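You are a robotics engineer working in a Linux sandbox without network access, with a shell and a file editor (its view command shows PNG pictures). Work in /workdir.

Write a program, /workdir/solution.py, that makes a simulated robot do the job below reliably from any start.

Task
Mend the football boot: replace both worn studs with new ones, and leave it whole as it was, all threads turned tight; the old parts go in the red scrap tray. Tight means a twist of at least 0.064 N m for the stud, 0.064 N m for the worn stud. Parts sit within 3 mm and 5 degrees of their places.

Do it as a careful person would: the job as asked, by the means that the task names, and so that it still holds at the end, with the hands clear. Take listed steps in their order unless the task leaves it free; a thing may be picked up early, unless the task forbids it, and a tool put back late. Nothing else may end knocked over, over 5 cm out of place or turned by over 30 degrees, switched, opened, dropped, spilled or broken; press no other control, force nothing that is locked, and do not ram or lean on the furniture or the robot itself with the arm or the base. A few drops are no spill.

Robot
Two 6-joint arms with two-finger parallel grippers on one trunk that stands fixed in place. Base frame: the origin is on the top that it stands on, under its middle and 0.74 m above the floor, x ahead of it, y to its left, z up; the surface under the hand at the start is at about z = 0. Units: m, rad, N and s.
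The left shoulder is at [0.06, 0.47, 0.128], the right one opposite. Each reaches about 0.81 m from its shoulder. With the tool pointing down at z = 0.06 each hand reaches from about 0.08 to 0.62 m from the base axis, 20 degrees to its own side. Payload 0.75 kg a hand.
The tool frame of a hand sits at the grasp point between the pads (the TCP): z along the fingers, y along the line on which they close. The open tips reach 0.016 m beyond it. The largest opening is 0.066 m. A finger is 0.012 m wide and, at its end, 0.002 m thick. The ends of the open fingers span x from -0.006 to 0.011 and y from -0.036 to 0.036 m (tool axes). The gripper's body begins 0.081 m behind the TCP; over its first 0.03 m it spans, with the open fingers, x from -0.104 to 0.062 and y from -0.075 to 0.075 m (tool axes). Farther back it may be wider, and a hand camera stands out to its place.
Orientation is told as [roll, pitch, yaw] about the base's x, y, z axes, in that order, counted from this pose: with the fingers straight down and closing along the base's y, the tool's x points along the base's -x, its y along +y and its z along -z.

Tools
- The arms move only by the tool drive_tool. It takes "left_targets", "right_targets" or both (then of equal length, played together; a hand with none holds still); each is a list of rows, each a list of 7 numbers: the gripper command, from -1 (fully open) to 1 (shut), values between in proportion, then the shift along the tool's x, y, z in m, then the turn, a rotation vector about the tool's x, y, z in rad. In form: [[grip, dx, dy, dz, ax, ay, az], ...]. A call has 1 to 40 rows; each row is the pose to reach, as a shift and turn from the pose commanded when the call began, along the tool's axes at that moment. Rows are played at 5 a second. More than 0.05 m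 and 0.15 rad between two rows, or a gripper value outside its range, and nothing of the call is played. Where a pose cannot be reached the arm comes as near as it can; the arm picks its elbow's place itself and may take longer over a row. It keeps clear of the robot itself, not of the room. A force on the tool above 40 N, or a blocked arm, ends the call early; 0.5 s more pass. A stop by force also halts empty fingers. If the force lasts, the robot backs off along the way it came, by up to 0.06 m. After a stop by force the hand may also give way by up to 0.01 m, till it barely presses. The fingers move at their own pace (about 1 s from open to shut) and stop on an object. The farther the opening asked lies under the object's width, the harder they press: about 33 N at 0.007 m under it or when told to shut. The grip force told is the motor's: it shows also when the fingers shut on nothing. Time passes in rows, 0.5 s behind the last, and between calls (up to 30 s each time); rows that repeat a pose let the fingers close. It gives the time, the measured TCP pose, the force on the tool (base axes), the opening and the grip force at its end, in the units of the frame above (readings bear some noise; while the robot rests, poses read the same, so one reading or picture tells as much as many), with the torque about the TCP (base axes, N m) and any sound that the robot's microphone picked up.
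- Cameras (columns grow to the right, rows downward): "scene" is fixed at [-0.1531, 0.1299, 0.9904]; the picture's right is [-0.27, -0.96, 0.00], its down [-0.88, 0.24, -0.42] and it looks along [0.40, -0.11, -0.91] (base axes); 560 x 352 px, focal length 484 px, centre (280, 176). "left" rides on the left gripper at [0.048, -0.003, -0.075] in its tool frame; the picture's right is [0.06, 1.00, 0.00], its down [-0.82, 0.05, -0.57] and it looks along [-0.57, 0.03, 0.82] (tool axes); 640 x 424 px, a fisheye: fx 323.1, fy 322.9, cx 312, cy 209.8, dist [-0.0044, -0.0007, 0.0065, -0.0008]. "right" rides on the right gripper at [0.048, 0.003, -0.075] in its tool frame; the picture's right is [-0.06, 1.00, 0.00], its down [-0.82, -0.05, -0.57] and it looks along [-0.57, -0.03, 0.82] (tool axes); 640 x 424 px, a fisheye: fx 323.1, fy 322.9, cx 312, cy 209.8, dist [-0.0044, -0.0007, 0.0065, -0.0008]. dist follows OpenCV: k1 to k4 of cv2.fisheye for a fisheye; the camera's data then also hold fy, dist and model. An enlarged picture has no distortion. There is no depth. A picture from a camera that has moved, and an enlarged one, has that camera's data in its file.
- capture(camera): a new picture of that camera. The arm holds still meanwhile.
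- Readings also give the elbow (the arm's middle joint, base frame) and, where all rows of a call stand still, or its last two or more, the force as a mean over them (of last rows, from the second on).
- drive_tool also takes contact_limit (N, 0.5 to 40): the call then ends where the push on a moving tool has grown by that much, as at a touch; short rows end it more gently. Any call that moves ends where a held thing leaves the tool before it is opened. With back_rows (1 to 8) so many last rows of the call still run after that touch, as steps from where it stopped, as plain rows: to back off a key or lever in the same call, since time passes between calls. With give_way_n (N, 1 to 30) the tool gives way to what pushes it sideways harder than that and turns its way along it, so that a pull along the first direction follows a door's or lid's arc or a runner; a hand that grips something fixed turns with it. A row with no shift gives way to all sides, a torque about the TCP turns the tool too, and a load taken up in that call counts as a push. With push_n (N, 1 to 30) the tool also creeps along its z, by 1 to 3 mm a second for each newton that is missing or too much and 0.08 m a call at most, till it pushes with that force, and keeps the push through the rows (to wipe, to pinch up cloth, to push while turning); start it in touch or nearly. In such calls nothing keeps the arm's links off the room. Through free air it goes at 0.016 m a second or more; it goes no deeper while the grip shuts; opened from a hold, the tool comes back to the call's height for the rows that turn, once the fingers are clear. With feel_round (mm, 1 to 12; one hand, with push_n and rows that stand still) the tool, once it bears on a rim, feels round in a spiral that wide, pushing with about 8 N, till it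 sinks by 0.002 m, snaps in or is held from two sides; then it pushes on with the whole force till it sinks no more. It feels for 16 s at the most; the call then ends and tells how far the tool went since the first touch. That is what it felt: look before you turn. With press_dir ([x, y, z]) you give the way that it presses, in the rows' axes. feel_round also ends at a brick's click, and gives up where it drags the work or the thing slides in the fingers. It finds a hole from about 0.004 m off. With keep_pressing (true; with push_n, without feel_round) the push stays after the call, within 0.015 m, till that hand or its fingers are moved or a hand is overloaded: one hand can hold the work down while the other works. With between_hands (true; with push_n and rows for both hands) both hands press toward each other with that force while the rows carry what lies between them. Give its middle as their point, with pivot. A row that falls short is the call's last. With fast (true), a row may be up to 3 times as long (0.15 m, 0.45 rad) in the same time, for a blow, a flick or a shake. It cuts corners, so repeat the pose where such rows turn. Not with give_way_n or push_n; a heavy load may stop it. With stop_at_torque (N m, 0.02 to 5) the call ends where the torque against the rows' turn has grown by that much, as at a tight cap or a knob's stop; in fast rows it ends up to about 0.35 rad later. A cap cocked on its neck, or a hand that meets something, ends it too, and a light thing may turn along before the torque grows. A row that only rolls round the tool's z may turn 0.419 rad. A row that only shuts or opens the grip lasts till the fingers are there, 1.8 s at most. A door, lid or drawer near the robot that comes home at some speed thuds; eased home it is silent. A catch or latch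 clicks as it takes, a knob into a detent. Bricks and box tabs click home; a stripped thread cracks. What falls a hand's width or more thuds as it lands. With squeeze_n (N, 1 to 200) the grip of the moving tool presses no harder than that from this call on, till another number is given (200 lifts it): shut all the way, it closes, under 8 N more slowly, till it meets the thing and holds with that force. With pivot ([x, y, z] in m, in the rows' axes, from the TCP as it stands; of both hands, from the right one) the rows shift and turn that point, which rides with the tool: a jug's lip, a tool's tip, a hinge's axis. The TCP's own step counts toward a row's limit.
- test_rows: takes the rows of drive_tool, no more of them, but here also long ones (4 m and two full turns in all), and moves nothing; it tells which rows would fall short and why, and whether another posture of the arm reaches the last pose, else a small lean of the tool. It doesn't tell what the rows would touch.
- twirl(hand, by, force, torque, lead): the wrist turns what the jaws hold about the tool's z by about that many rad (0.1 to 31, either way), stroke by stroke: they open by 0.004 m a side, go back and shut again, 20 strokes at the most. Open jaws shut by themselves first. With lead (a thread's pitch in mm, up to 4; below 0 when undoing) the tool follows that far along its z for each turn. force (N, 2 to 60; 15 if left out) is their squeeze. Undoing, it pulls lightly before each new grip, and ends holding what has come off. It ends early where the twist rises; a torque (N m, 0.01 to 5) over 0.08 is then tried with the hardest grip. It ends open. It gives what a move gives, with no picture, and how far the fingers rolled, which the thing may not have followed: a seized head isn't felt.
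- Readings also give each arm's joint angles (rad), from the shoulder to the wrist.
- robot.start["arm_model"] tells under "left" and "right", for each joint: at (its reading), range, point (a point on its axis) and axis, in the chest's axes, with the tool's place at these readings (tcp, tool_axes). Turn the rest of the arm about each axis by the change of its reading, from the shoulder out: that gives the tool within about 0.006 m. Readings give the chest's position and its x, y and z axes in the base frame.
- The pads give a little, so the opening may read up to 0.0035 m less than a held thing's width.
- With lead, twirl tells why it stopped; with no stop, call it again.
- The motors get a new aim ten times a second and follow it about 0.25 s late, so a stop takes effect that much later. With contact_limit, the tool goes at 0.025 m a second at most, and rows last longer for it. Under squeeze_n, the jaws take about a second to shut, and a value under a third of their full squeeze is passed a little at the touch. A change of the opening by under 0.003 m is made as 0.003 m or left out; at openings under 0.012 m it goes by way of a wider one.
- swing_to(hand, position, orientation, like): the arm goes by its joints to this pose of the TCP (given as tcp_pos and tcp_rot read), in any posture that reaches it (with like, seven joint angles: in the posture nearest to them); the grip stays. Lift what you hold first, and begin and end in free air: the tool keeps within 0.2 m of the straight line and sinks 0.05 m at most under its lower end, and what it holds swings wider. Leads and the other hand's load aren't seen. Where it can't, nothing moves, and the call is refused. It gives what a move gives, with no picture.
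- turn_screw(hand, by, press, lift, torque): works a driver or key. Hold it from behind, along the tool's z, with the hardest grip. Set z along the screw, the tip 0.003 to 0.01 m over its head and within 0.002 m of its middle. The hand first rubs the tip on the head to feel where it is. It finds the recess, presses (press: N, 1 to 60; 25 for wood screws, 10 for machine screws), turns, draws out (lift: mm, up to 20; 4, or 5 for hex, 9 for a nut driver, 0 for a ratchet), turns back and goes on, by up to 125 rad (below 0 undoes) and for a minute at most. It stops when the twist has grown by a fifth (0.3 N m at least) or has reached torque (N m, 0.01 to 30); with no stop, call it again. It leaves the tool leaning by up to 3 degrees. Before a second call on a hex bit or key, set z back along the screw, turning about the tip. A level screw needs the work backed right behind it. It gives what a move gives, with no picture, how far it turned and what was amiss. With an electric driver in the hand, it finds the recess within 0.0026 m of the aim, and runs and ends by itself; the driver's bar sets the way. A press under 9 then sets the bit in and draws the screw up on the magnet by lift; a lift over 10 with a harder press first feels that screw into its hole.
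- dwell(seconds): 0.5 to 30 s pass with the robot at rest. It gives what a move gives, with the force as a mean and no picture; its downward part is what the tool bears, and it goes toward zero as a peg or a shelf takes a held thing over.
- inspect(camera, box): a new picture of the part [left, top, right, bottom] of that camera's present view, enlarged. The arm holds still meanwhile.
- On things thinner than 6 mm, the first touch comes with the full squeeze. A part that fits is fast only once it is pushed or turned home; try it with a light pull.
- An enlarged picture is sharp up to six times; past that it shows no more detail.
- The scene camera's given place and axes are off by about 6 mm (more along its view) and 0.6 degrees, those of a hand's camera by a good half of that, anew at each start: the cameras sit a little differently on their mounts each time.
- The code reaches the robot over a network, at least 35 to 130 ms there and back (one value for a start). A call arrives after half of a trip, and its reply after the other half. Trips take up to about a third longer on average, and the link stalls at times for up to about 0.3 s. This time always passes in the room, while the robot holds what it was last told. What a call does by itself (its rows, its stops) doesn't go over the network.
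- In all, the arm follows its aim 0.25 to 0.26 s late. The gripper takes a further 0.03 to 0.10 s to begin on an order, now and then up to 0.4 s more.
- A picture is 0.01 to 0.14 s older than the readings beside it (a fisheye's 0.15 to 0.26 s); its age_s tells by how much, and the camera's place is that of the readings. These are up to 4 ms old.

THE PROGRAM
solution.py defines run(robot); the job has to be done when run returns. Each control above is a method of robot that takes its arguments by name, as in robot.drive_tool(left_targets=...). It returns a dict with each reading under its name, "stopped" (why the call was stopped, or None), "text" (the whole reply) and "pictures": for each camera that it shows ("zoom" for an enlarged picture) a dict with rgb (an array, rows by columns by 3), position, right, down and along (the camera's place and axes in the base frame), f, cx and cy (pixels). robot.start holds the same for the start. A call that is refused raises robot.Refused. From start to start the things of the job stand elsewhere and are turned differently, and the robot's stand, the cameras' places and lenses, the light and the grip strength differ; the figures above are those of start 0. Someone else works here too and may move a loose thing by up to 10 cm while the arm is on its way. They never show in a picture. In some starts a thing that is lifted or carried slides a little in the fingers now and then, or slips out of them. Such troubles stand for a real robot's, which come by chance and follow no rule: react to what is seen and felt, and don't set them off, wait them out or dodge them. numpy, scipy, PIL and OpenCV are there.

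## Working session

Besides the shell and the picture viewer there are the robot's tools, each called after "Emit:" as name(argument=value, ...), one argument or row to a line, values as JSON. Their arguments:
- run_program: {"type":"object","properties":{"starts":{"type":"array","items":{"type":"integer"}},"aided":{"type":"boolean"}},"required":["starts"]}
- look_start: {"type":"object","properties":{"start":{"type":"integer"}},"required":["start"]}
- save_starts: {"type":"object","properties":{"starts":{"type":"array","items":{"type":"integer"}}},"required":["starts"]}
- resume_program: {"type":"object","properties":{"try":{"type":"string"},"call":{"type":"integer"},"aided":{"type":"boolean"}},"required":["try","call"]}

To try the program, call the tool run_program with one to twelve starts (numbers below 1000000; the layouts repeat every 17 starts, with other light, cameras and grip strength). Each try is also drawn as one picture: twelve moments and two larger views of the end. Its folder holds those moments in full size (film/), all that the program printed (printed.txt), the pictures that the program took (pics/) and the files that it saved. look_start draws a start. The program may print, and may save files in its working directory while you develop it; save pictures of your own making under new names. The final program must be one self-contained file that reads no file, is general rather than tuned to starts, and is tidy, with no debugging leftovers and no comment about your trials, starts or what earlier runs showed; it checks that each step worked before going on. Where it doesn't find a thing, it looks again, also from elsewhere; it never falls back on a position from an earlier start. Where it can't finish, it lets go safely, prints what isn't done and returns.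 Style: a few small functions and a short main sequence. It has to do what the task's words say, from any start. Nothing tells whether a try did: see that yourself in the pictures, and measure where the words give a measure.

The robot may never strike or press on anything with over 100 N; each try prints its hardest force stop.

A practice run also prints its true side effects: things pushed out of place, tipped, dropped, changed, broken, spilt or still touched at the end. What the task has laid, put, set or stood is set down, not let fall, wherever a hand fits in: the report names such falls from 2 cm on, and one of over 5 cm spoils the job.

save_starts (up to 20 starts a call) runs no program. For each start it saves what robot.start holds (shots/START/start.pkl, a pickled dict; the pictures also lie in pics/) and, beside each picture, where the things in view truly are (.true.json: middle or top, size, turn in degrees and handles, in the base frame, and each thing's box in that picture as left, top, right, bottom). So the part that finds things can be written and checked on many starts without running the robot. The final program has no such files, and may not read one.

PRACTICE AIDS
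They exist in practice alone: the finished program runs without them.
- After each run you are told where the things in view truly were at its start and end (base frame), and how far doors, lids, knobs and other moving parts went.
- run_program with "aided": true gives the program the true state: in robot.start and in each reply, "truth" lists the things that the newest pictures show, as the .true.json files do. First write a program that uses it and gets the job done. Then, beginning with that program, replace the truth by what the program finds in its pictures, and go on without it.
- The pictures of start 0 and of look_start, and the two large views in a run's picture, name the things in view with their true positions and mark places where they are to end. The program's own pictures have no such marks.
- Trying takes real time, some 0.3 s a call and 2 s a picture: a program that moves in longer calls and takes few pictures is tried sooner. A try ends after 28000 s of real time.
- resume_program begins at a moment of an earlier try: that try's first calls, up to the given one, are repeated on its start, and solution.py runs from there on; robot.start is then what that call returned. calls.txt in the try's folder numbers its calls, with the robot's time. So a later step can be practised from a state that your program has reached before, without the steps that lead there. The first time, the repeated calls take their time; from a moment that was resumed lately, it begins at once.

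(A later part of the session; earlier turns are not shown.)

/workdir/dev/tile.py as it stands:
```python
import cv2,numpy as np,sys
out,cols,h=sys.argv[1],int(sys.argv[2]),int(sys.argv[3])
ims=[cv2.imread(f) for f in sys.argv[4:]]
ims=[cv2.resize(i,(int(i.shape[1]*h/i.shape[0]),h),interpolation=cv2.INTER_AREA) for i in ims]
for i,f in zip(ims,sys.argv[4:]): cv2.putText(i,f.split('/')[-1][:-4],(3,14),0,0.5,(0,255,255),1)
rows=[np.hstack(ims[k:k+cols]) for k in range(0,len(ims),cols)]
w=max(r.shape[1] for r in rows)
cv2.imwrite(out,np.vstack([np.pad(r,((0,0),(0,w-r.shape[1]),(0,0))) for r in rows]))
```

```bash
cd /workdir; for i in 7 8 9 10 11; do echo "--- e$i"; cat dev/e$i.py; done; cat dev/lay.py; python3 dev/lay.py; ls shots/0 shots/0/pics; cat shots/0/pics/*scene*.true.json | head -c 3000
```

```text
--- e7
def run(robot):
    A=Hand(robot,'right');A.off=np.array([4.24,-0.2,-2.27])*1e-3;A.C=rv(np.radians([3.8,1.6,-4.2]));A.d=np.array([-6.9,5.3,0.2])*1e-3;A.seen=True
    cs=PAT@Rz(np.radians(-52))[:2,:2].T+[0.199,-0.017]
    A.grip=1
    A.travel([0.3,-0.15,0.24],down(-1.0));A.travel([0.2,-0.33,0.2],down(0));A.travel([0.2,-0.33,0.035],down(0));A.say('table');A.rel(grip=-1,hold=2)
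    A.rel([0,0,0.06]);keep(A,'lying');tr(A,'worn stud')
    o=np.array([0.2985,-0.258]);yaw=np.radians(-74);S=o+Rz(yaw)[:2,0]*-0.025
    A.travel([*S,0.11],down(yaw+np.pi/2));look_block(A,o,yaw);keep(A,'new',box_at(A,[*S,0.04],80))
    A.travel([*S,0.085],down(yaw));look_block(A,o,yaw);keep(A,'new',box_at(A,[*S,0.04],100))
    A.travel([*S,0.08],down(yaw+np.pi/6))
    A.settle([*S,0.075],down(yaw+np.pi/6));look_block(A,o,yaw);keep(A,'new',box_at(A,[*S,0.04],100))
    A.width(0.03);A.settle([*S,0.066],down(yaw+np.pi/6));keep(A,'new',box_at(A,[*S,0.04],110))
    A.move([*S,0.052]);A.settle([*S,0.049],down(yaw+np.pi/6));keep(A,'new',box_at(A,[*S,0.04],110));A.say('down')
    A.rel(grip=1,hold=3,squeeze_n=20);A.say('shut');keep(A,'held',[257,95,367,205])
    for k in range(3):
        A.rel([0,0,0.005],contact_limit=8);A.say('lift');keep(A,'held',[257,95,367,205]);tr(A)
--- e8
def run(robot):
    A=Hand(robot,'right');A.off=np.array([4.24,-0.2,-2.27])*1e-3;A.C=rv(np.radians([3.8,1.6,-4.2]));A.d=np.array([-6.9,5.3,0.2])*1e-3;A.seen=True
    cs=PAT@Rz(np.radians(-52))[:2,:2].T+[0.199,-0.017];by=np.radians(-52)
    A.grip=1;A.rel([0,0,0.05])
    L=Hand(robot,'left');L.travel([0.42,0.33,0.25],down(0));L.calibrate()
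    L.travel([*cs[2],0.215],down(by));L.look(cs)
    for k,(yaw,back) in enumerate(((by,0.0),(by,0.03),(by+0.5,0.05))):
        L.travel([*(cs[4]-back*Rz(yaw)[:2,0]),0.19],down(yaw));L.look(cs);keep(L,'good',box_at(L,[*cs[4],0.157],100))
    L.travel([*cs[2],0.195],down(by))
    L.settle([*cs[2],0.19],down(by));L.look(cs);keep(L,'worn',box_at(L,[*cs[2],0.155],100));L.width(0.026)
    print(L.settle([*cs[2],0.182],down(by)));L.look(cs)
    print(L.settle([*cs[2],0.167],down(by)));L.say('down');keep(L,'worn',box_at(L,[*cs[2],0.155],110))
    for k in range(3):
        L.take(robot.twirl(hand='left',by=-31 if k==0 else -9,force=25,lead=-1.0));L.say('twirl');keep(L,'worn',[257,95,367,205]);tr(L)
        if L.op<0.016:break
    L.grip=1;L.rel(hold=3)
    L.rel([0,0,0.04]);L.say('lift');keep(L,'worn held',[257,95,367,205]);tr(L)
    L.travel([0.323,0.265,0.22],down(0));L.travel([0.323,0.265,0.1],down(0));keep(L,'tray');L.travel([0.323,0.265,0.034],down(0));L.say('tray');L.width(0.03)
    L.rel([0,0,0.05]);keep(L,'tray');print([t for t in L.truth if t['name']=='worn stud'])
    robot.dwell(seconds=10);keep(L,'tray');print([t for t in L.truth if t['name']=='worn stud'])
--- e9
def run(robot):
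    A=Hand(robot,'right');A.off=np.array([4.24,-0.2,-2.27])*1e-3;A.C=rv(np.radians([3.8,1.6,-4.2]));A.d=np.array([-6.9,5.3,0.2])*1e-3;A.seen=True
    cs=PAT@Rz(np.radians(-52))[:2,:2].T+[0.199,-0.017];by=np.radians(-52)
    A.grip=1;A.rel([0,0,0.05]);A.travel([0.29,-0.22,0.22],down(0));yaw=by+np.pi/2
    A.travel([*cs[1],0.205],down(yaw));A.look(cs)
    ct,Mt=in_hand(A)
    R=down(yaw);z=R@Mt[:,2];R=rv(np.cross(z,[0,0,1]))@R
    def goal(dx,dy,h): return np.array([cs[1][0]+dx,cs[1][1]+dy,0.148+h])-R@ct
    def where(tag):
        s=A.p+A.R@(ct-0.005*Mt[:,2]);print('  ',tag,'shank end',mm(s-[*cs[1],0.148]),'F',A.f)
    for dx,dy in ((0.003,0),(0,0.002),(-0.0013,0),(0,0)):
        print('== offset',dx,dy)
        settle2(A,goal(dx,dy,0.009),R);A.look(cs,0.02);print(settle2(A,goal(dx,dy,0.008),R,v=dx==0.003));where('hover')
        for k in range(7):
            s=A.p+A.R@ct;e=np.array([cs[1][0]+dx-s[0],cs[1][1]+dy-s[1],-0.0012]);
            if k>2:e[:2]=0
            nudge(A,e);where('down')
        A.look(cs,0.02);where('end');ct,Mt=in_hand(A,guess=ct);tr(A)
        if dx or dy: nudge(A,[0,0,0.008])
    pickle.dump(JL,open('jl.pkl','wb'))
--- e10
def run(robot):
    A=Hand(robot,'right');A.off=np.array([4.24,-0.2,-2.27])*1e-3;A.C=rv(np.radians([3.8,1.6,-3.2]));A.d=np.array([-4.7,7.7,0.6])*1e-3;A.seen=True
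    cs=PAT@Rz(np.radians(-52))[:2,:2].T+[0.199,-0.017];by=np.radians(-52)
    A.grip=1;A.rel([0,0,0.004]);brief(A,'unload');A.width(0.024);brief(A,'open');robot.dwell(seconds=5);A.look(cs,0.02);tr(A)
    yaw=by+np.pi/2+np.pi/3
    roll(A,-np.pi/3)
    for k in range(18):
        h=max(0,0.005-k/3*0.001)
        A.settle([*cs[1],0.148+h+0.0205],tol=0.001,n=5)
        A.rel(grip=1,hold=0,squeeze_n=12);brief(A,'shut')
        roll(A,2*np.pi/3,stop_at_torque=0.08);brief(A,'turned');st=A.r['stopped']
        A.width(0.022)
        if k%3==0 or k>13: A.look(cs,0.02);tr(A)
        if st:break
        roll(A,-2*np.pi/3)
--- e11
def run(robot):
    A=Hand(robot,'right');A.off=np.array([4.24,-0.2,-2.27])*1e-3;A.C=rv(np.radians([3.8,1.6,-3.2]));A.d=np.array([-4.9,7.6,0.7])*1e-3;A.seen=True
    cs=PAT@Rz(np.radians(-52))[:2,:2].T+[0.199,-0.017];by=np.radians(-52)
    A.grip=1-0.022/0.033
    roll(A,-np.pi/3+0.07)
    A.settle([*cs[1],0.148+0.0205],tol=0.001,n=5)
    A.rel(grip=1,hold=2,squeeze_n=200);brief(A,'shut');y0=None
    for k in range(44):
        roll(A,0.03 if k<30 else 0.08,hold=2)
        yaw=np.degrees(np.arctan2(-A.R[0,1],A.R[1,1]))
        s=''
        if k%4==0:
            A.shot();s=[(t['name'],t['yaw'],t['centre'][2]) for t in A.truth if 'centre' in t and (t['name']=='football boot' or np.linalg.norm(np.array(t['centre'])-A.p)<0.03)]
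        print(k,'yaw %.1f'%yaw,'tz',A.tq[2],'op',mm(A.op),'ff',A.r['right_finger_force'],s,[l for l in A.r['text'].split('\n') if not any(k in l for k in SKIP+('finger_f','mean force')) and not l.startswith('t:')])
    print(A.r['text'][-300:])
import json,pickle,numpy as np
for i in range(17):
    th={}
    for c in ('scene','left','right'):
        for t in json.load(open(f'shots/{i}/pics/000_{c}.true.json'))['things']:
            if 'centre' in t: th[(t['name'],tuple(t['centre']))]=t
    d=pickle.load(open(f'shots/{i}/start.pkl','rb'))
    print('==',i,d['left_tcp_pos'],d['right_tcp_pos'],d['chest position'],np.round(d['pictures']['scene']['position'],2),d['pictures']['scene']['f'],d['pictures']['scene']['rgb'].shape, d['arm_model']['left']['point'][1])
    b=[t for t in th.values() if t['name']=='football boot'][0]
    a=np.radians(b['yaw']);R=np.array([[np.cos(a),np.sin(a)],[-np.sin(a),np.cos(a)]])
    for t in th.values():
        if 'stud' not in t['name'] or 'block' in t['name']: print('  ',t['name'],t['centre'],t['size'],t['yaw'])
    s=''
    for t in th.values():
        if t['name'] in('stud','worn stud'):
            if t['centre'][2]>0.1: s+=f" {t['name'][0]}{np.round(1000*R@(np.array(t['centre'][:2])-b['centre'][:2]))}{t['foot_top_z']}"
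            else: print('   new',t['centre'],t['size'],t['foot_top_z'])
    print('  ',s)
== 0 [0.2811, 0.0644, 0.2894] [0.2617, -0.1218, 0.2898] [0.0001, -0.0001, 0.128] [-0.15  0.13  0.99] 483.6 (352, 560, 3) [0.06, 0.47, 0.0]
   football boot [0.199, -0.017, 0.074] [0.27, 0.12, 0.148] -52.0
   stud block [0.298, -0.258, 0.015] [0.11, 0.07, 0.03] -74.0
   red scrap tray [0.323, 0.265, 0.013] [0.11, 0.09, 0.025] -69.0
   new [0.292, -0.234, 0.037] [0.018, 0.018, 0.023] [0.025, 0.048]
   new [0.305, -0.282, 0.037] [0.018, 0.018, 0.023] [0.025, 0.048]
    s[100.  21.][0.143, 0.166] s[-16. -28.][0.143, 0.166] s[-66. -26.][0.143, 0.166] s[-65.  28.][0.143, 0.166] w[100. -21.][0.143, 0.162] w[-16.  29.][0.143, 0.162]
== 1 [0.3175, 0.155, 0.29] [0.2792, -0.0732, 0.289] [-0.0002, 0.0, 0.1281] [0.05 0.02 1.02] 483.6 (352, 560, 3) [0.06, 0.47, 0.0]
   football boot [0.239, 0.048, 0.074] [0.27, 0.12, 0.148] -77.0
   stud block [0.159, -0.222, 0.015] [0.11, 0.07, 0.03] -124.0
   red scrap tray [0.151, 0.268, 0.013] [0.11, 0.09, 0.025] -89.0
   new [0.172, -0.201, 0.037] [0.018, 0.018, 0.023] [0.025, 0.048]
   new [0.145, -0.243, 0.037] [0.018, 0.018, 0.023] [0.025, 0.048]
    s[101.  21.][0.143, 0.166] s[-15. -27.][0.143, 0.166] s[-65. -25.][0.143, 0.166] s[-65.  28.][0.143, 0.166] w[101. -21.][0.143, 0.162] w[-15.  28.][0.143, 0.162]
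== 2 [0.276, 0.0838, 0.2895] [0.3092, -0.1707, 0.2902] [0.0, -0.0, 0.1279] [-0.04 -0.06  1.01] 483.6 (352, 560, 3) [0.06, 0.47, 0.0]
   football boot [0.206, -0.001, 0.074] [0.27, 0.12, 0.148] -61.0
   stud block [0.244, -0.263, 0.015] [0.11, 0.07, 0.03] -91.0
   red scrap tray [0.253, 0.235, 0.013] [0.11, 0.09, 0.025] -100.0
   new [0.244, -0.238, 0.037] [0.018, 0.018, 0.023] [0.025, 0.048]
   new [0.244, -0.288, 0.037] [0.018, 0.018, 0.023] [0.025, 0.048]
    s[101.  21.][0.143, 0.166] s[-15. -28.][0.143, 0.166] s[-65. -27.][0.143, 0.166] s[-65.  27.][0.143, 0.166] w[102. -21.][0.143, 0.162] w[-15.  28.][0.143, 0.162]
== 3 [0.2953, 0.1949, 0.2906] [0.2716, -0.0983, 0.2903] [0.0002, 0.0002, 0.1281] [0.11 0.03 1.04] 453.3 (352, 560, 3) [0.06, 0.47, 0.0]
   football boot [0.295, 0.046, 0.074] [0.27, 0.12, 0.148] -122.0
   stud block [0.257, -0.214, 0.015] [0.11, 0.07, 0.03] -96.0
   red scrap tray [0.262, 0.335, 0.013] [0.11, 0.09, 0.025] -85.0
   new [0.259, -0.189, 0.037] [0.018, 0.018, 0.023] [0.025, 0.048]
   new [0.254, -0.239, 0.037] [0.018, 0.018, 0.023] [0.025, 0.048]
    s[101.  22.][0.143, 0.166] s[-15. -28.][0.143, 0.166] s[-64. -27.][0.143, 0.166] s[-65.  27.][0.143, 0.166] w[101. -20.][0.143, 0.162] w[-15.  27.][0.143, 0.162]
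== 4 [0.2838, 0.0499, 0.2893] [0.2848, -0.2096, 0.2911] [0.0001, 0.0001, 0.1279] [-0.13 -0.21  0.97] 483.6 (352, 560, 3) [0.06, 0.47, 0.0]
   football boot [0.189, -0.016, 0.074] [0.27, 0.12, 0.148] -127.0
   stud block [0.093, -0.247, 0.015] [0.11, 0.07, 0.03] -98.0
   red scrap tray [0.107, 0.267, 0.013] [0.11, 0.09, 0.025] -71.0
   new [0.097, -0.222, 0.037] [0.018, 0.018, 0.023] [0.025, 0.048]
   new [0.09, -0.272, 0.037] [0.018, 0.018, 0.023] [0.025, 0.048]
    s[100.  22.][0.143, 0.166] s[-15. -28.][0.143, 0.166] s[-65. -27.][0.143, 0.166] s[-66.  28.][0.143, 0.166] w[101. -21.][0.143, 0.162] w[-16.  28.][0.143, 0.162]
== 5 [0.2688, 0.1052, 0.2898] [0.2944, -0.1944, 0.326] [-0.0001, -0.0001, 0.128] [-0.04 -0.01  1.05] 483.6 (352, 560, 3) [0.06, 0.47, 0.0]
   football boot [0.216, -0.001, 0.074] [0.27, 0.12, 0.148] -116.0
   red scrap tray [0.298, 0.235, 0.013] [0.11, 0.09, 0.025] -62.0
   stud block [0.336, -0.26, 0.015] [0.11, 0.07, 0.03] -84.0
   new [0.333, -0.236, 0.037] [0.018, 0.018, 0.023] [0.025, 0.048]
   new [0.338, -0.285, 0.037] [0.018, 0.018, 0.023] [0.025, 0.048]
    s[101.  21.][0.143, 0.166] s[-14. -28.][0.143, 0.166] s[-64. -26.][0.143, 0.166] s[-65.  27.][0.143, 0.166] w[101. -21.][0.143, 0.162] w[-14.  27.][0.143, 0.162]
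== 6 [0.2774, 0.079, 0.2895] [0.2982, -0.1892, 0.2906] [-0.0001, -0.0, 0.1279] [ 0.04 -0.04  1.04] 483.6 (352, 560, 3) [0.06, 0.47, 0.0]
   football boot [0.194, -0.007, 0.074] [0.27, 0.12, 0.148] -91.0
   stud block [0.308, -0.251, 0.015] [0.11, 0.07, 0.03] -65.0
   red scrap tray [0.302, 0.232, 0.013] [0.11, 0.09, 0.025] -71.0
   new [0.297, -0.228, 0.037] [0.018, 0.018, 0.023] [0.025, 0.048]
   new [0.319, -0.273, 0.037] [0.018, 0.018, 0.023] [0.025, 0.048]
    s[102.  21.][0.143, 0.166] s[-15. -27.][0.143, 0.166] s[-65. -25.][0.143, 0.166] s[-65.  29.][0.143, 0.166] w[101. -21.][0.143, 0.162] w[-15.  29.][0.143, 0.162]
== 7 [0.2841, 0.2112, 0.3284] [0.3006, -0.4695, 0.325] [0.0, 0.0, 0.128] [0.01 0.01 1.15] 430.7 (352, 560, 3) [0.06, 0.47, 0.0]
   football boot [0.198, 0.079, 0.074] [0.27, 0.12, 0.148] -48.0
   red scrap tray [0.334, 0.328, 0.013] [0.11, 0.09, 0.025] -81.0
   stud block [0.301, -0.175, 0.015] [0.11, 0.07, 0.03] -79.0
   new [0.296, -0.151, 0.037] [0.018, 0.018, 0.023] [0.025, 0.048]
   new [0.306, -0.2, 0.037] [0.018, 0.018, 0.023] [0.025, 0.048]
    s[101.  21.][0.143, 0.166] s[-15. -28.][0.143, 0.166] s[-65. -25.][0.143, 0.166] s[-65.  28.][0.143, 0.166] w[101. -21.][0.143, 0.162] w[-15.  28.][0.143, 0.162]
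== 8 [0.2849, 0.2099, 0.2903] [0.2798, -0.0728, 0.2889] [-0.0001, 0.0002, 0.1278] [-0.02  0.11  1.06] 483.6 (352, 560, 3) [0.06, 0.47, 0.0]
   football boot [0.24, 0.055, 0.074] [0.27, 0.12, 0.148] -136.0
   red scrap tray [0.318, 0.338, 0.013] [0.11, 0.09, 0.025] -102.0
   stud block [0.319, -0.22, 0.015] [0.11, 0.07, 0.03] -75.0
   new [0.313, -0.195, 0.037] [0.018, 0.018, 0.023] [0.025, 0.048]
   new [0.326, -0.244, 0.037] [0.018, 0.018, 0.023] [0.025, 0.048]
    s[101.  20.][0.143, 0.166] s[-14. -28.][0.143, 0.166] s[-65. -25.][0.143, 0.166] s[-64.  29.][0.143, 0.166] w[102. -22.][0.143, 0.162] w[-15.  28.][0.143, 0.162]
== 9 [0.2729, 0.0937, 0.2896] [0.2966, -0.1907, 0.2902] [-0.0, 0.0001, 0.1282] [-0.01  0.01  0.99] 483.6 (352, 560, 3) [0.06, 0.47, 0.0]
   football boot [0.258, -0.016, 0.074] [0.27, 0.12, 0.148] -90.0
   stud block [0.207, -0.231, 0.015] [0.11, 0.07, 0.03] -88.0
   red scrap tray [0.189, 0.221, 0.013] [0.11, 0.09, 0.025] -104.0
   new [0.207, -0.206, 0.037] [0.018, 0.018, 0.023] [0.025, 0.048]
   new [0.208, -0.256, 0.037] [0.018, 0.018, 0.023] [0.025, 0.048]
    s[101.  21.][0.143, 0.166] s[-15. -28.][0.143, 0.166] s[-65. -25.][0.143, 0.166] s[-65.  29.][0.143, 0.166] w[101. -21.][0.143, 0.162] w[-15.  28.][0.143, 0.162]
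== 10 [0.3017, 0.1843, 0.2903] [0.2846, -0.0494, 0.2891] [-0.0, -0.0001, 0.1281] [0.05 0.05 1.04] 483.6 (352, 560, 3) [0.06, 0.47, 0.0]
   football boot [0.202, 0.068, 0.074] [0.27, 0.12, 0.148] -69.0
   red scrap tray [0.29, 0.316, 0.013] [0.11, 0.09, 0.025] -83.0
   stud block [0.254, -0.205, 0.015] [0.11, 0.07, 0.03] -105.0
   new [0.261, -0.181, 0.037] [0.018, 0.018, 0.023] [0.025, 0.048]
   new [0.248, -0.23, 0.037] [0.018, 0.018, 0.023] [0.025, 0.048]
    s[101.  20.][0.143, 0.166] s[-16. -27.][0.143, 0.166] s[-65. -25.][0.143, 0.166] s[-65.  28.][0.143, 0.166] w[100. -21.][0.143, 0.162] w[-15.  28.][0.143, 0.162]
== 11 [0.2832, 0.0537, 0.2894] [0.2925, -0.1981, 0.29] [-0.0001, -0.0, 0.128] [-0.02  0.26  0.95] 380.3 (352, 560, 3) [0.06, 0.47, 0.0]
   football boot [0.236, -0.015, 0.074] [0.27, 0.12, 0.148] -90.0
   stud block [0.106, -0.181, 0.015] [0.11, 0.07, 0.03] -86.0
   red scrap tray [0.1, 0.224, 0.013] [0.11, 0.09, 0.025] -92.0
   new [0.104, -0.156, 0.037] [0.018, 0.018, 0.023] [0.025, 0.048]
   new [0.107, -0.206, 0.037] [0.018, 0.018, 0.023] [0.025, 0.048]
    s[101.  22.][0.143, 0.166] s[-15. -28.][0.143, 0.166] s[-65. -27.][0.143, 0.166] s[-65.  27.][0.143, 0.166] w[101. -20.][0.143, 0.162] w[-15.  28.][0.143, 0.162]
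== 12 [0.2924, 0.1991, 0.2904] [0.3008, -0.4698, 0.3251] [0.0001, -0.0001, 0.1278] [ 0.26 -0.13  1.14] 483.6 (352, 560, 3) [0.06, 0.47, 0.0]
   football boot [0.148, 0.069, 0.074] [0.27, 0.12, 0.148] -96.0
   red scrap tray [0.19, 0.335, 0.013] [0.11, 0.09, 0.025] -111.0
   stud block [0.234, -0.209, 0.015] [0.11, 0.07, 0.03] -94.0
   new [0.235, -0.184, 0.037] [0.018, 0.018, 0.023] [0.025, 0.048]
   new [0.232, -0.234, 0.037] [0.018, 0.018, 0.023] [0.025, 0.048]
    s[100.  22.][0.143, 0.166] s[-15. -28.][0.143, 0.166] s[-66. -26.][0.143, 0.166] s[-65.  28.][0.143, 0.166] w[101. -21.][0.143, 0.162] w[-15.  29.][0.143, 0.162]
== 13 [0.2727, 0.0944, 0.315] [0.2709, -0.1001, 0.2897] [0.0002, 0.0, 0.128] [-0.14  0.08  1.  ] 483.6 (352, 560, 3) [0.06, 0.47, 0.0]
   football boot [0.242, 0.011, 0.074] [0.27, 0.12, 0.148] -107.0
   stud block [0.131, -0.239, 0.015] [0.11, 0.07, 0.03] -76.0
   red scrap tray [0.109, 0.282, 0.013] [0.11, 0.09, 0.025] -108.0
   new [0.125, -0.214, 0.037] [0.018, 0.018, 0.023] [0.025, 0.048]
   new [0.137, -0.263, 0.037] [0.018, 0.018, 0.023] [0.025, 0.048]
    s[101.  21.][0.143, 0.166] s[-14. -28.][0.143, 0.166] s[-65. -26.][0.143, 0.166] s[-65.  28.][0.143, 0.166] w[101. -22.][0.143, 0.162] w[-15.  28.][0.143, 0.162]
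== 14 [0.2575, 0.1307, 0.3113] [0.2702, -0.101, 0.2893] [0.0, -0.0001, 0.1279] [-0.01 -0.2   0.96] 483.6 (352, 560, 3) [0.06, 0.47, 0.0]
   football boot [0.263, 0.032, 0.074] [0.27, 0.12, 0.148] -141.0
   stud block [0.183, -0.19, 0.015] [0.11, 0.07, 0.03] -106.0
   red scrap tray [0.153, 0.25, 0.013] [0.11, 0.09, 0.025] -106.0
   new [0.19, -0.166, 0.037] [0.018, 0.018, 0.023] [0.025, 0.048]
   new [0.176, -0.214, 0.037] [0.018, 0.018, 0.023] [0.025, 0.048]
    s[101.  21.][0.143, 0.166] s[-14. -28.][0.143, 0.166] s[-65. -27.][0.143, 0.166] s[-65.  27.][0.143, 0.166] w[102. -21.][0.143, 0.162] w[-15.  28.][0.143, 0.162]
== 15 [0.2697, 0.1028, 0.2898] [0.2728, -0.0939, 0.2896] [0.0, 0.0001, 0.1281] [-0.01 -0.17  1.  ] 481.5 (352, 560, 3) [0.06, 0.47, 0.0]
   football boot [0.211, 0.016, 0.074] [0.27, 0.12, 0.148] -99.0
   stud block [0.097, -0.217, 0.015] [0.11, 0.07, 0.03] -115.0
   red scrap tray [0.09, 0.275, 0.013] [0.11, 0.09, 0.025] -107.0
   new [0.108, -0.195, 0.037] [0.018, 0.018, 0.023] [0.025, 0.048]
   new [0.086, -0.24, 0.037] [0.018, 0.018, 0.023] [0.025, 0.048]
    s[101.  21.][0.143, 0.166] s[-16. -28.][0.143, 0.166] s[-66. -27.][0.143, 0.166] s[-65.  28.][0.143, 0.166] w[101. -22.][0.143, 0.162] w[-16.  28.][0.143, 0.162]
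== 16 [0.2987, 0.1889, 0.3249] [0.2759, -0.0853, 0.3098] [-0.0002, 0.0, 0.128] [0.37 0.14 1.4 ] 483.6 (352, 560, 3) [0.06, 0.47, 0.0]
   football boot [0.371, 0.052, 0.074] [0.27, 0.12, 0.148] -65.0
   stud block [0.294, -0.211, 0.015] [0.11, 0.07, 0.03] -76.0
   red scrap tray [0.315, 0.336, 0.013] [0.11, 0.09, 0.025] -110.0
   new [0.288, -0.186, 0.037] [0.018, 0.018, 0.023] [0.025, 0.048]
   new [0.3, -0.235, 0.037] [0.018, 0.018, 0.023] [0.025, 0.048]
    s[101.  20.][0.143, 0.166] s[-15. -28.][0.143, 0.166] s[-65. -26.][0.143, 0.166] s[-65.  28.][0.143, 0.166] w[100. -21.][0.143, 0.162] w[-15.  28.][0.143, 0.162]
shots/0:
pics
start.pkl

shots/0/pics:
000_left.json
000_left.png
000_left.true.json
000_right.json
000_right.png
000_right.true.json
000_scene.json
000_scene.png
000_scene.true.json
{"time_s": 0.0, "things": [{"name": "football boot", "centre": [0.199, -0.017, 0.074], "size": [0.27, 0.12, 0.148], "yaw": -52.0, "tilt": 0, "foot_top_z": [0.0, 0.148], "box": [248, 133, 353, 270]}, {"name": "stud", "centre": [0.292, -0.234, 0.037], "size": [0.018, 0.018, 0.023], "yaw": -74.0, "tilt": 0, "foot_top_z": [0.025, 0.048], "box": [378, 139, 386, 148]}, {"name": "stud", "centre": [0.277, -0.083, 0.154], "size": [0.018, 0.018, 0.023], "yaw": -52.0, "tilt": 0, "foot_top_z": [0.143, 0.166], "box": [321, 134, 330, 145]}, {"name": "stud", "centre": [0.167, -0.022, 0.154], "size": [0.018, 0.018, 0.023], "yaw": -52.0, "tilt": 0, "foot_top_z": [0.143, 0.166], "box": [308, 191, 317, 201]}, {"name": "stud", "centre": [0.305, -0.282, 0.037], "size": [0.018, 0.018, 0.023], "yaw": -74.0, "tilt": 0, "foot_top_z": [0.025, 0.048], "box": [395, 129, 403, 138]}, {"name": "stud", "centre": [0.138, 0.019, 0.154], "size": [0.018, 0.018, 0.023], "yaw": -52.0, "tilt": 0, "foot_top_z": [0.143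, 0.166], "box": [291, 211, 301, 221]}, {"name": "stud", "centre": [0.181, 0.052, 0.154], "size": [0.018, 0.018, 0.023], "yaw": -52.0, "tilt": 0, "foot_top_z": [0.143, 0.166], "box": [268, 194, 278, 205]}, {"name": "worn stud", "centre": [0.244, -0.109, 0.152], "size": [0.018, 0.018, 0.02], "yaw": -52.0, "tilt": 0, "foot_top_z": [0.143, 0.162], "box": [338, 145, 347, 156]}, {"name": "worn stud", "centre": [0.212, 0.013, 0.152], "size": [0.018, 0.018, 0.02], "yaw": -52.0, "tilt": 0, "foot_top_z": [0.143, 0.162], "box": [284, 175, 293, 185]}, {"name": "red scrap tray", "top": [0.323, 0.265, 0.004], "size": [0.1, 0.08], "yaw": -69.0}, {"name": "stud block", "centre": [0.298, -0.258, 0.015], "size": [0.11, 0.07, 0.03], "yaw": -74.0, "tilt": 0, "foot_top_z": [0.0, 0.03], "box": [361, 118, 418, 168]}, {"name": "red scrap tray", "centre": [0.323, 0.265, 0.013], "size": [0.11, 0.09, 0.025], "yaw": -69.0, "tilt": 0, "foot_top_z": [0.0, 0.025], "box": [148, 162, 195, 219]}]}
```

```bash
cd /workdir; python3 dev/tile.py dev/t.png 4 300 $(for i in 0 1 2 3 4 5 6 7 8 9 10 11 12 13 14 15; do ls shots/$i/pics/*scene.png; done); python3 -c "
import pickle
s=pickle.load(open('shots/0/start.pkl','rb'))
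print(s.keys()); print(s['arm_model']); print(s['text'][:1500])"
```

```text
dict_keys(['stopped', 'text', 't', 'left_tcp_pos', 'left_tcp_rot', 'left_force', 'left_ft_torque', 'left_opening', 'left_finger_force', 'left_joint angles', 'left_elbow', 'right_tcp_pos', 'right_tcp_rot', 'right_force', 'right_ft_torque', 'right_opening', 'right_finger_force', 'right_joint angles', 'right_elbow', 'chest position', 'chest axes', 'pictures', 'arm_model'])
{'left': {'at': [1.07163, 0.47962, 0.00017, 0.67073, 0.0007, 2.00678, 1.06535], 'range': [[-3.05433, 3.05433], [-1.81514, 1.22173], [0.0, 0.0], [0.03491, 3.10669], [-3.05433, 3.05433], [-1.8326, 2.19911], [-3.05433, 3.05433]], 'point': [[0.06, 0.47, -0.048], [0.06, 0.47, 0.0], [0.06, 0.47, 0.0], [0.1515, 0.3021, 0.2387], [0.2389, 0.1417, 0.3203], [0.2826, 0.0616, 0.3611], [0.2818, 0.063, 0.2564]], 'axis': [[0.0, 0.0, -1.0], [0.878, 0.4786, 0.0], [0.0, 0.0, 0.0], [0.878, 0.4786, 0.0], [-0.4369, 0.8016, -0.4082], [0.8781, 0.4784, -0.0006], [0.008, -0.0134, 0.9999]], 'slides': [False, False, False, False, False, False, False], 'tcp': [0.2811, 0.0643, 0.1614], 'tool_axes': [[-1.0, 0.0059, 0.0072], [0.006, 0.9999, 0.0133], [-0.0072, 0.0134, -0.9999]]}, 'right': {'at': [1.04563, 0.19303, 0.0, 1.11317, 0.00052, 1.85145, 1.04074], 'range': [[-3.05433, 3.05433], [-1.81514, 1.22173], [0.0, 0.0], [0.03491, 3.10669], [-3.05433, 3.05433], [-1.8326, 2.19911], [-3.05433, 3.05433]], 'point': [[0.06, -0.47, -0.048], [0.06, -0.47, 0.0], [0.06, -0.47, 0.0], [0.1182, -0.3696, 0.283], [0.2149, -0.2026, 0.3354], [0.2633, -0.1191, 0.3615], [0.2625, -0.1205, 0.2568]], 'axis': [[0.0, 0.0, 1.0], [-0.8652, 0.5014, 0.0], [0.0, 0.0, 0.0], [-0.8652, 0.5014, 0.0], [0.4839, 0.8351, 0.2616], [-0.8653, 0.5013, 0.0004], [-0.0084, -0.0136, -0.9999]], 'slides': [False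, False, False, False, False, False, False], 'tcp': [0.2617, -0.1218, 0.1618], 'tool_axes': [[-1.0, -0.0042, 0.0076], [-0.0043, 0.9999, -0.0135], [-0.0076, -0.0136, -0.9999]]}}
t: 0.0
left_tcp_pos: [0.2811, 0.0644, 0.2894]
left_tcp_rot: [0.014, 0.007, -0.005]
left_force: [0.4, 0.0, 1.2]
left_ft_torque: [0.05, -0.01, 0.03]
left_opening: 0.066
left_finger_force: 0.1
left_joint angles: [1.072, 0.48, 0.0, 0.67, 0.0, 2.007, 1.065]
left_elbow: [0.1519, 0.3019, 0.367]
right_tcp_pos: [0.2617, -0.1218, 0.2898]
right_tcp_rot: [-0.014, 0.007, 0.004]
right_force: [0.6, -0.2, 0.4]
right_ft_torque: [-0.03, 0.01, 0.0]
right_opening: 0.066
right_finger_force: 0.1
right_joint angles: [1.045, 0.194, 0.0, 1.114, 0.0, 1.852, 1.04]
right_elbow: [0.1181, -0.37, 0.411]
chest position: [0.0001, -0.0001, 0.128]
chest axes: [[1.0, 0.0, 0.0], [0.0, 1.0, 0.0], [0.0, 0.0, 1.0]]
```

View /workdir/dev/t.png

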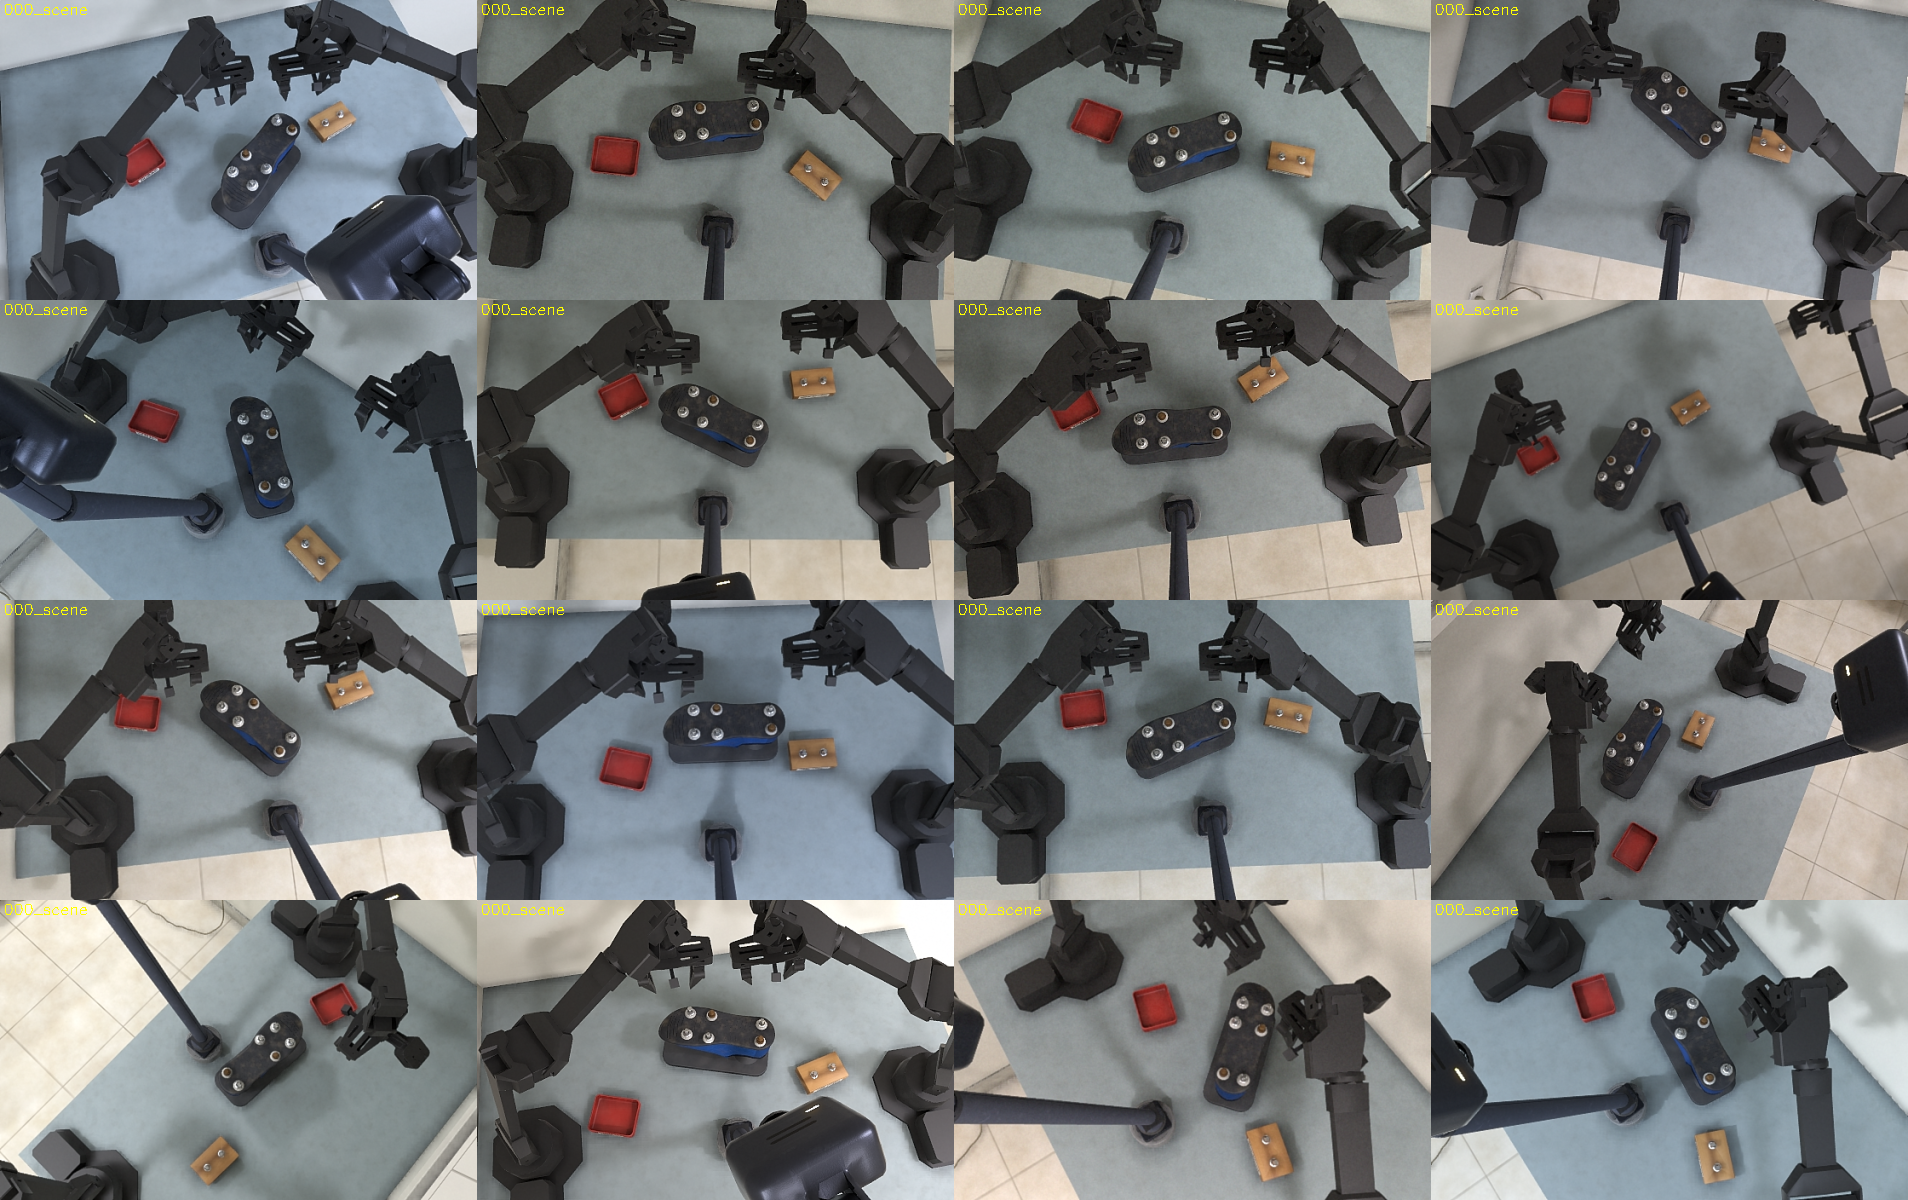

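View /workdir/start0/pics/000_scene.png

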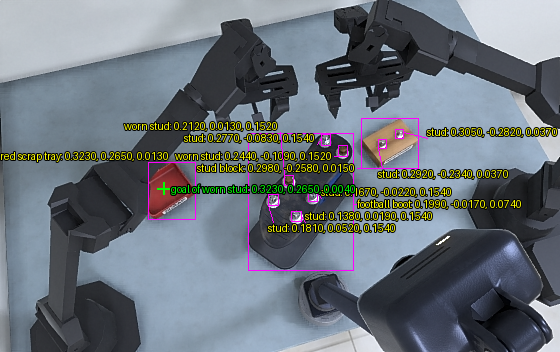

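```bash
cd /workdir; ls runs/009_start0/pics/*.png | head -40; ls runs/009_start0; python3 dev/tile.py dev/t.png 5 300 $(ls runs/009_start0/pics/*.png | tail -15)
```

```text
runs/009_start0/pics/106_right.png
runs/009_start0/pics/109_right.png
runs/009_start0/pics/110_zoom.png
runs/009_start0/pics/113_right.png
runs/009_start0/pics/114_zoom.png
runs/009_start0/pics/128_right.png
runs/009_start0/pics/129_zoom.png
runs/009_start0/pics/134_zoom.png
runs/009_start0/pics/137_zoom.png
runs/009_start0/pics/139_zoom.png
runs/009_start0/pics/141_zoom.png
runs/009_start0/pics/144_zoom.png
runs/009_start0/pics/146_zoom.png
calls.txt
film
film.png
keep.pkl
pics
printed.txt
solution.py
```

View /workdir/dev/t.png

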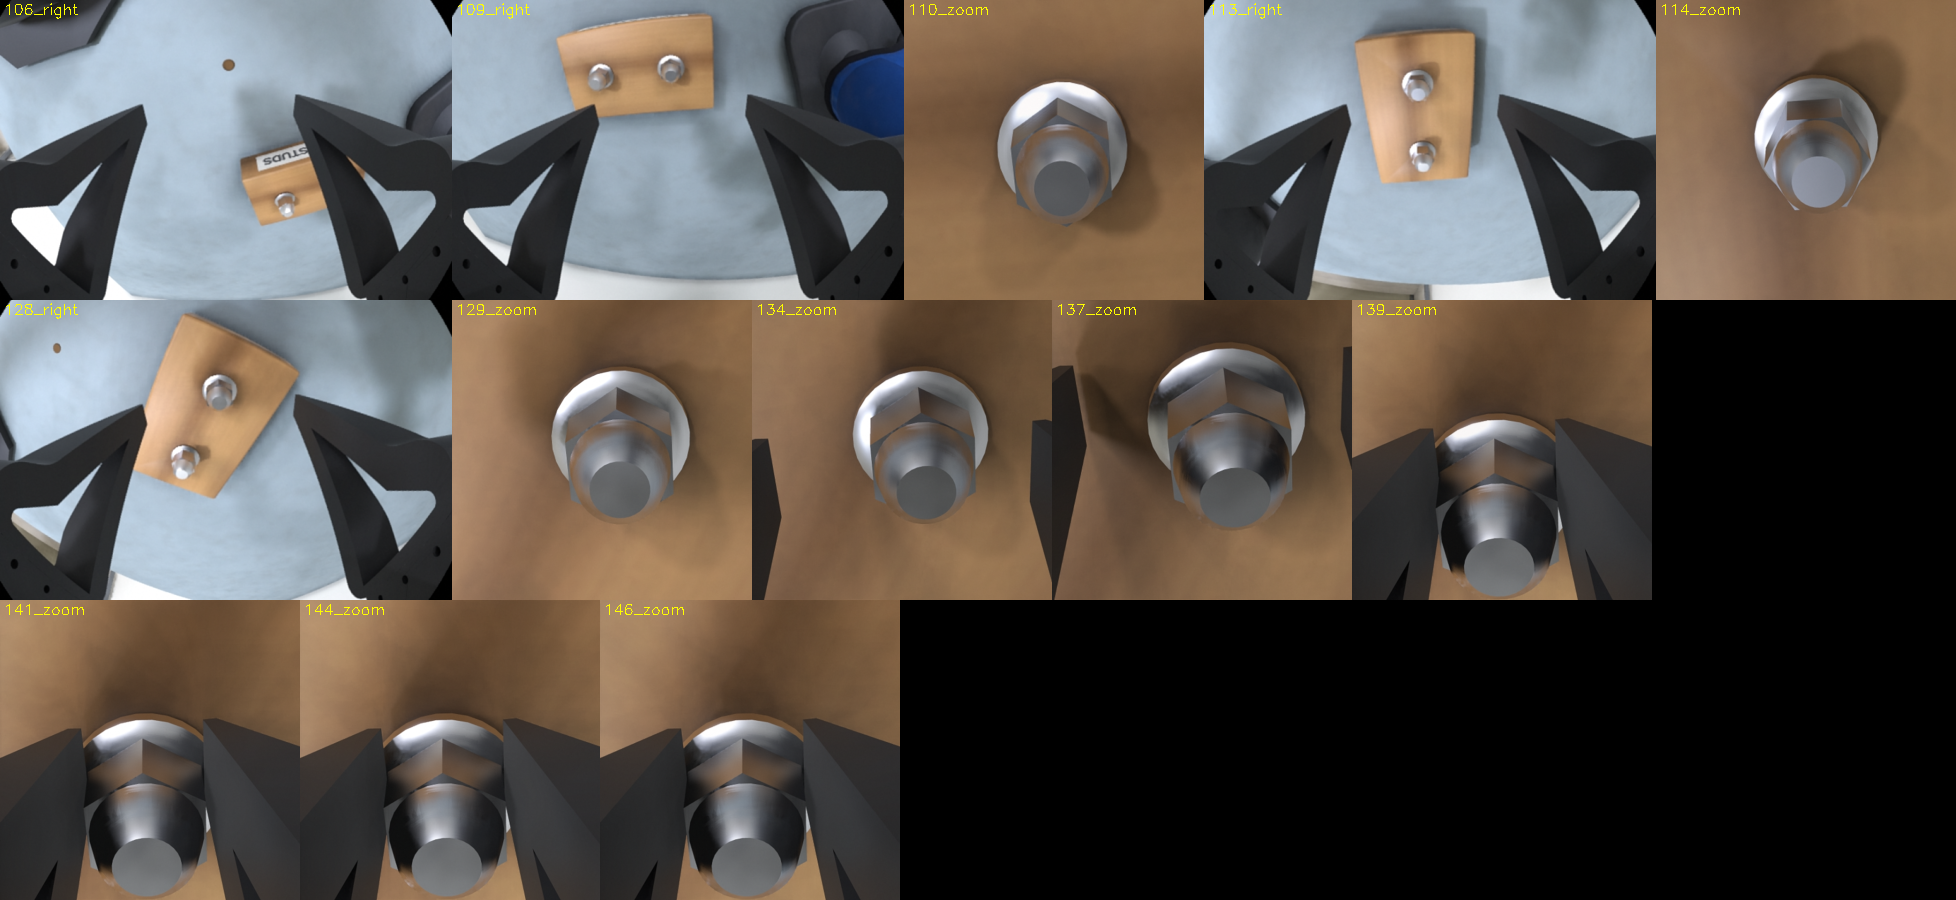

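```bash
cd /workdir; ls runs/008_start0/pics/*.png | wc -l; ls runs/010_start0/pics/*.png | wc -l; python3 dev/tile.py dev/t.png 6 260 $(ls runs/010_start0/pics/*.png | tail -16) $(ls runs/008_start0/pics/*.png | head -8)
```

```text
17
19
```

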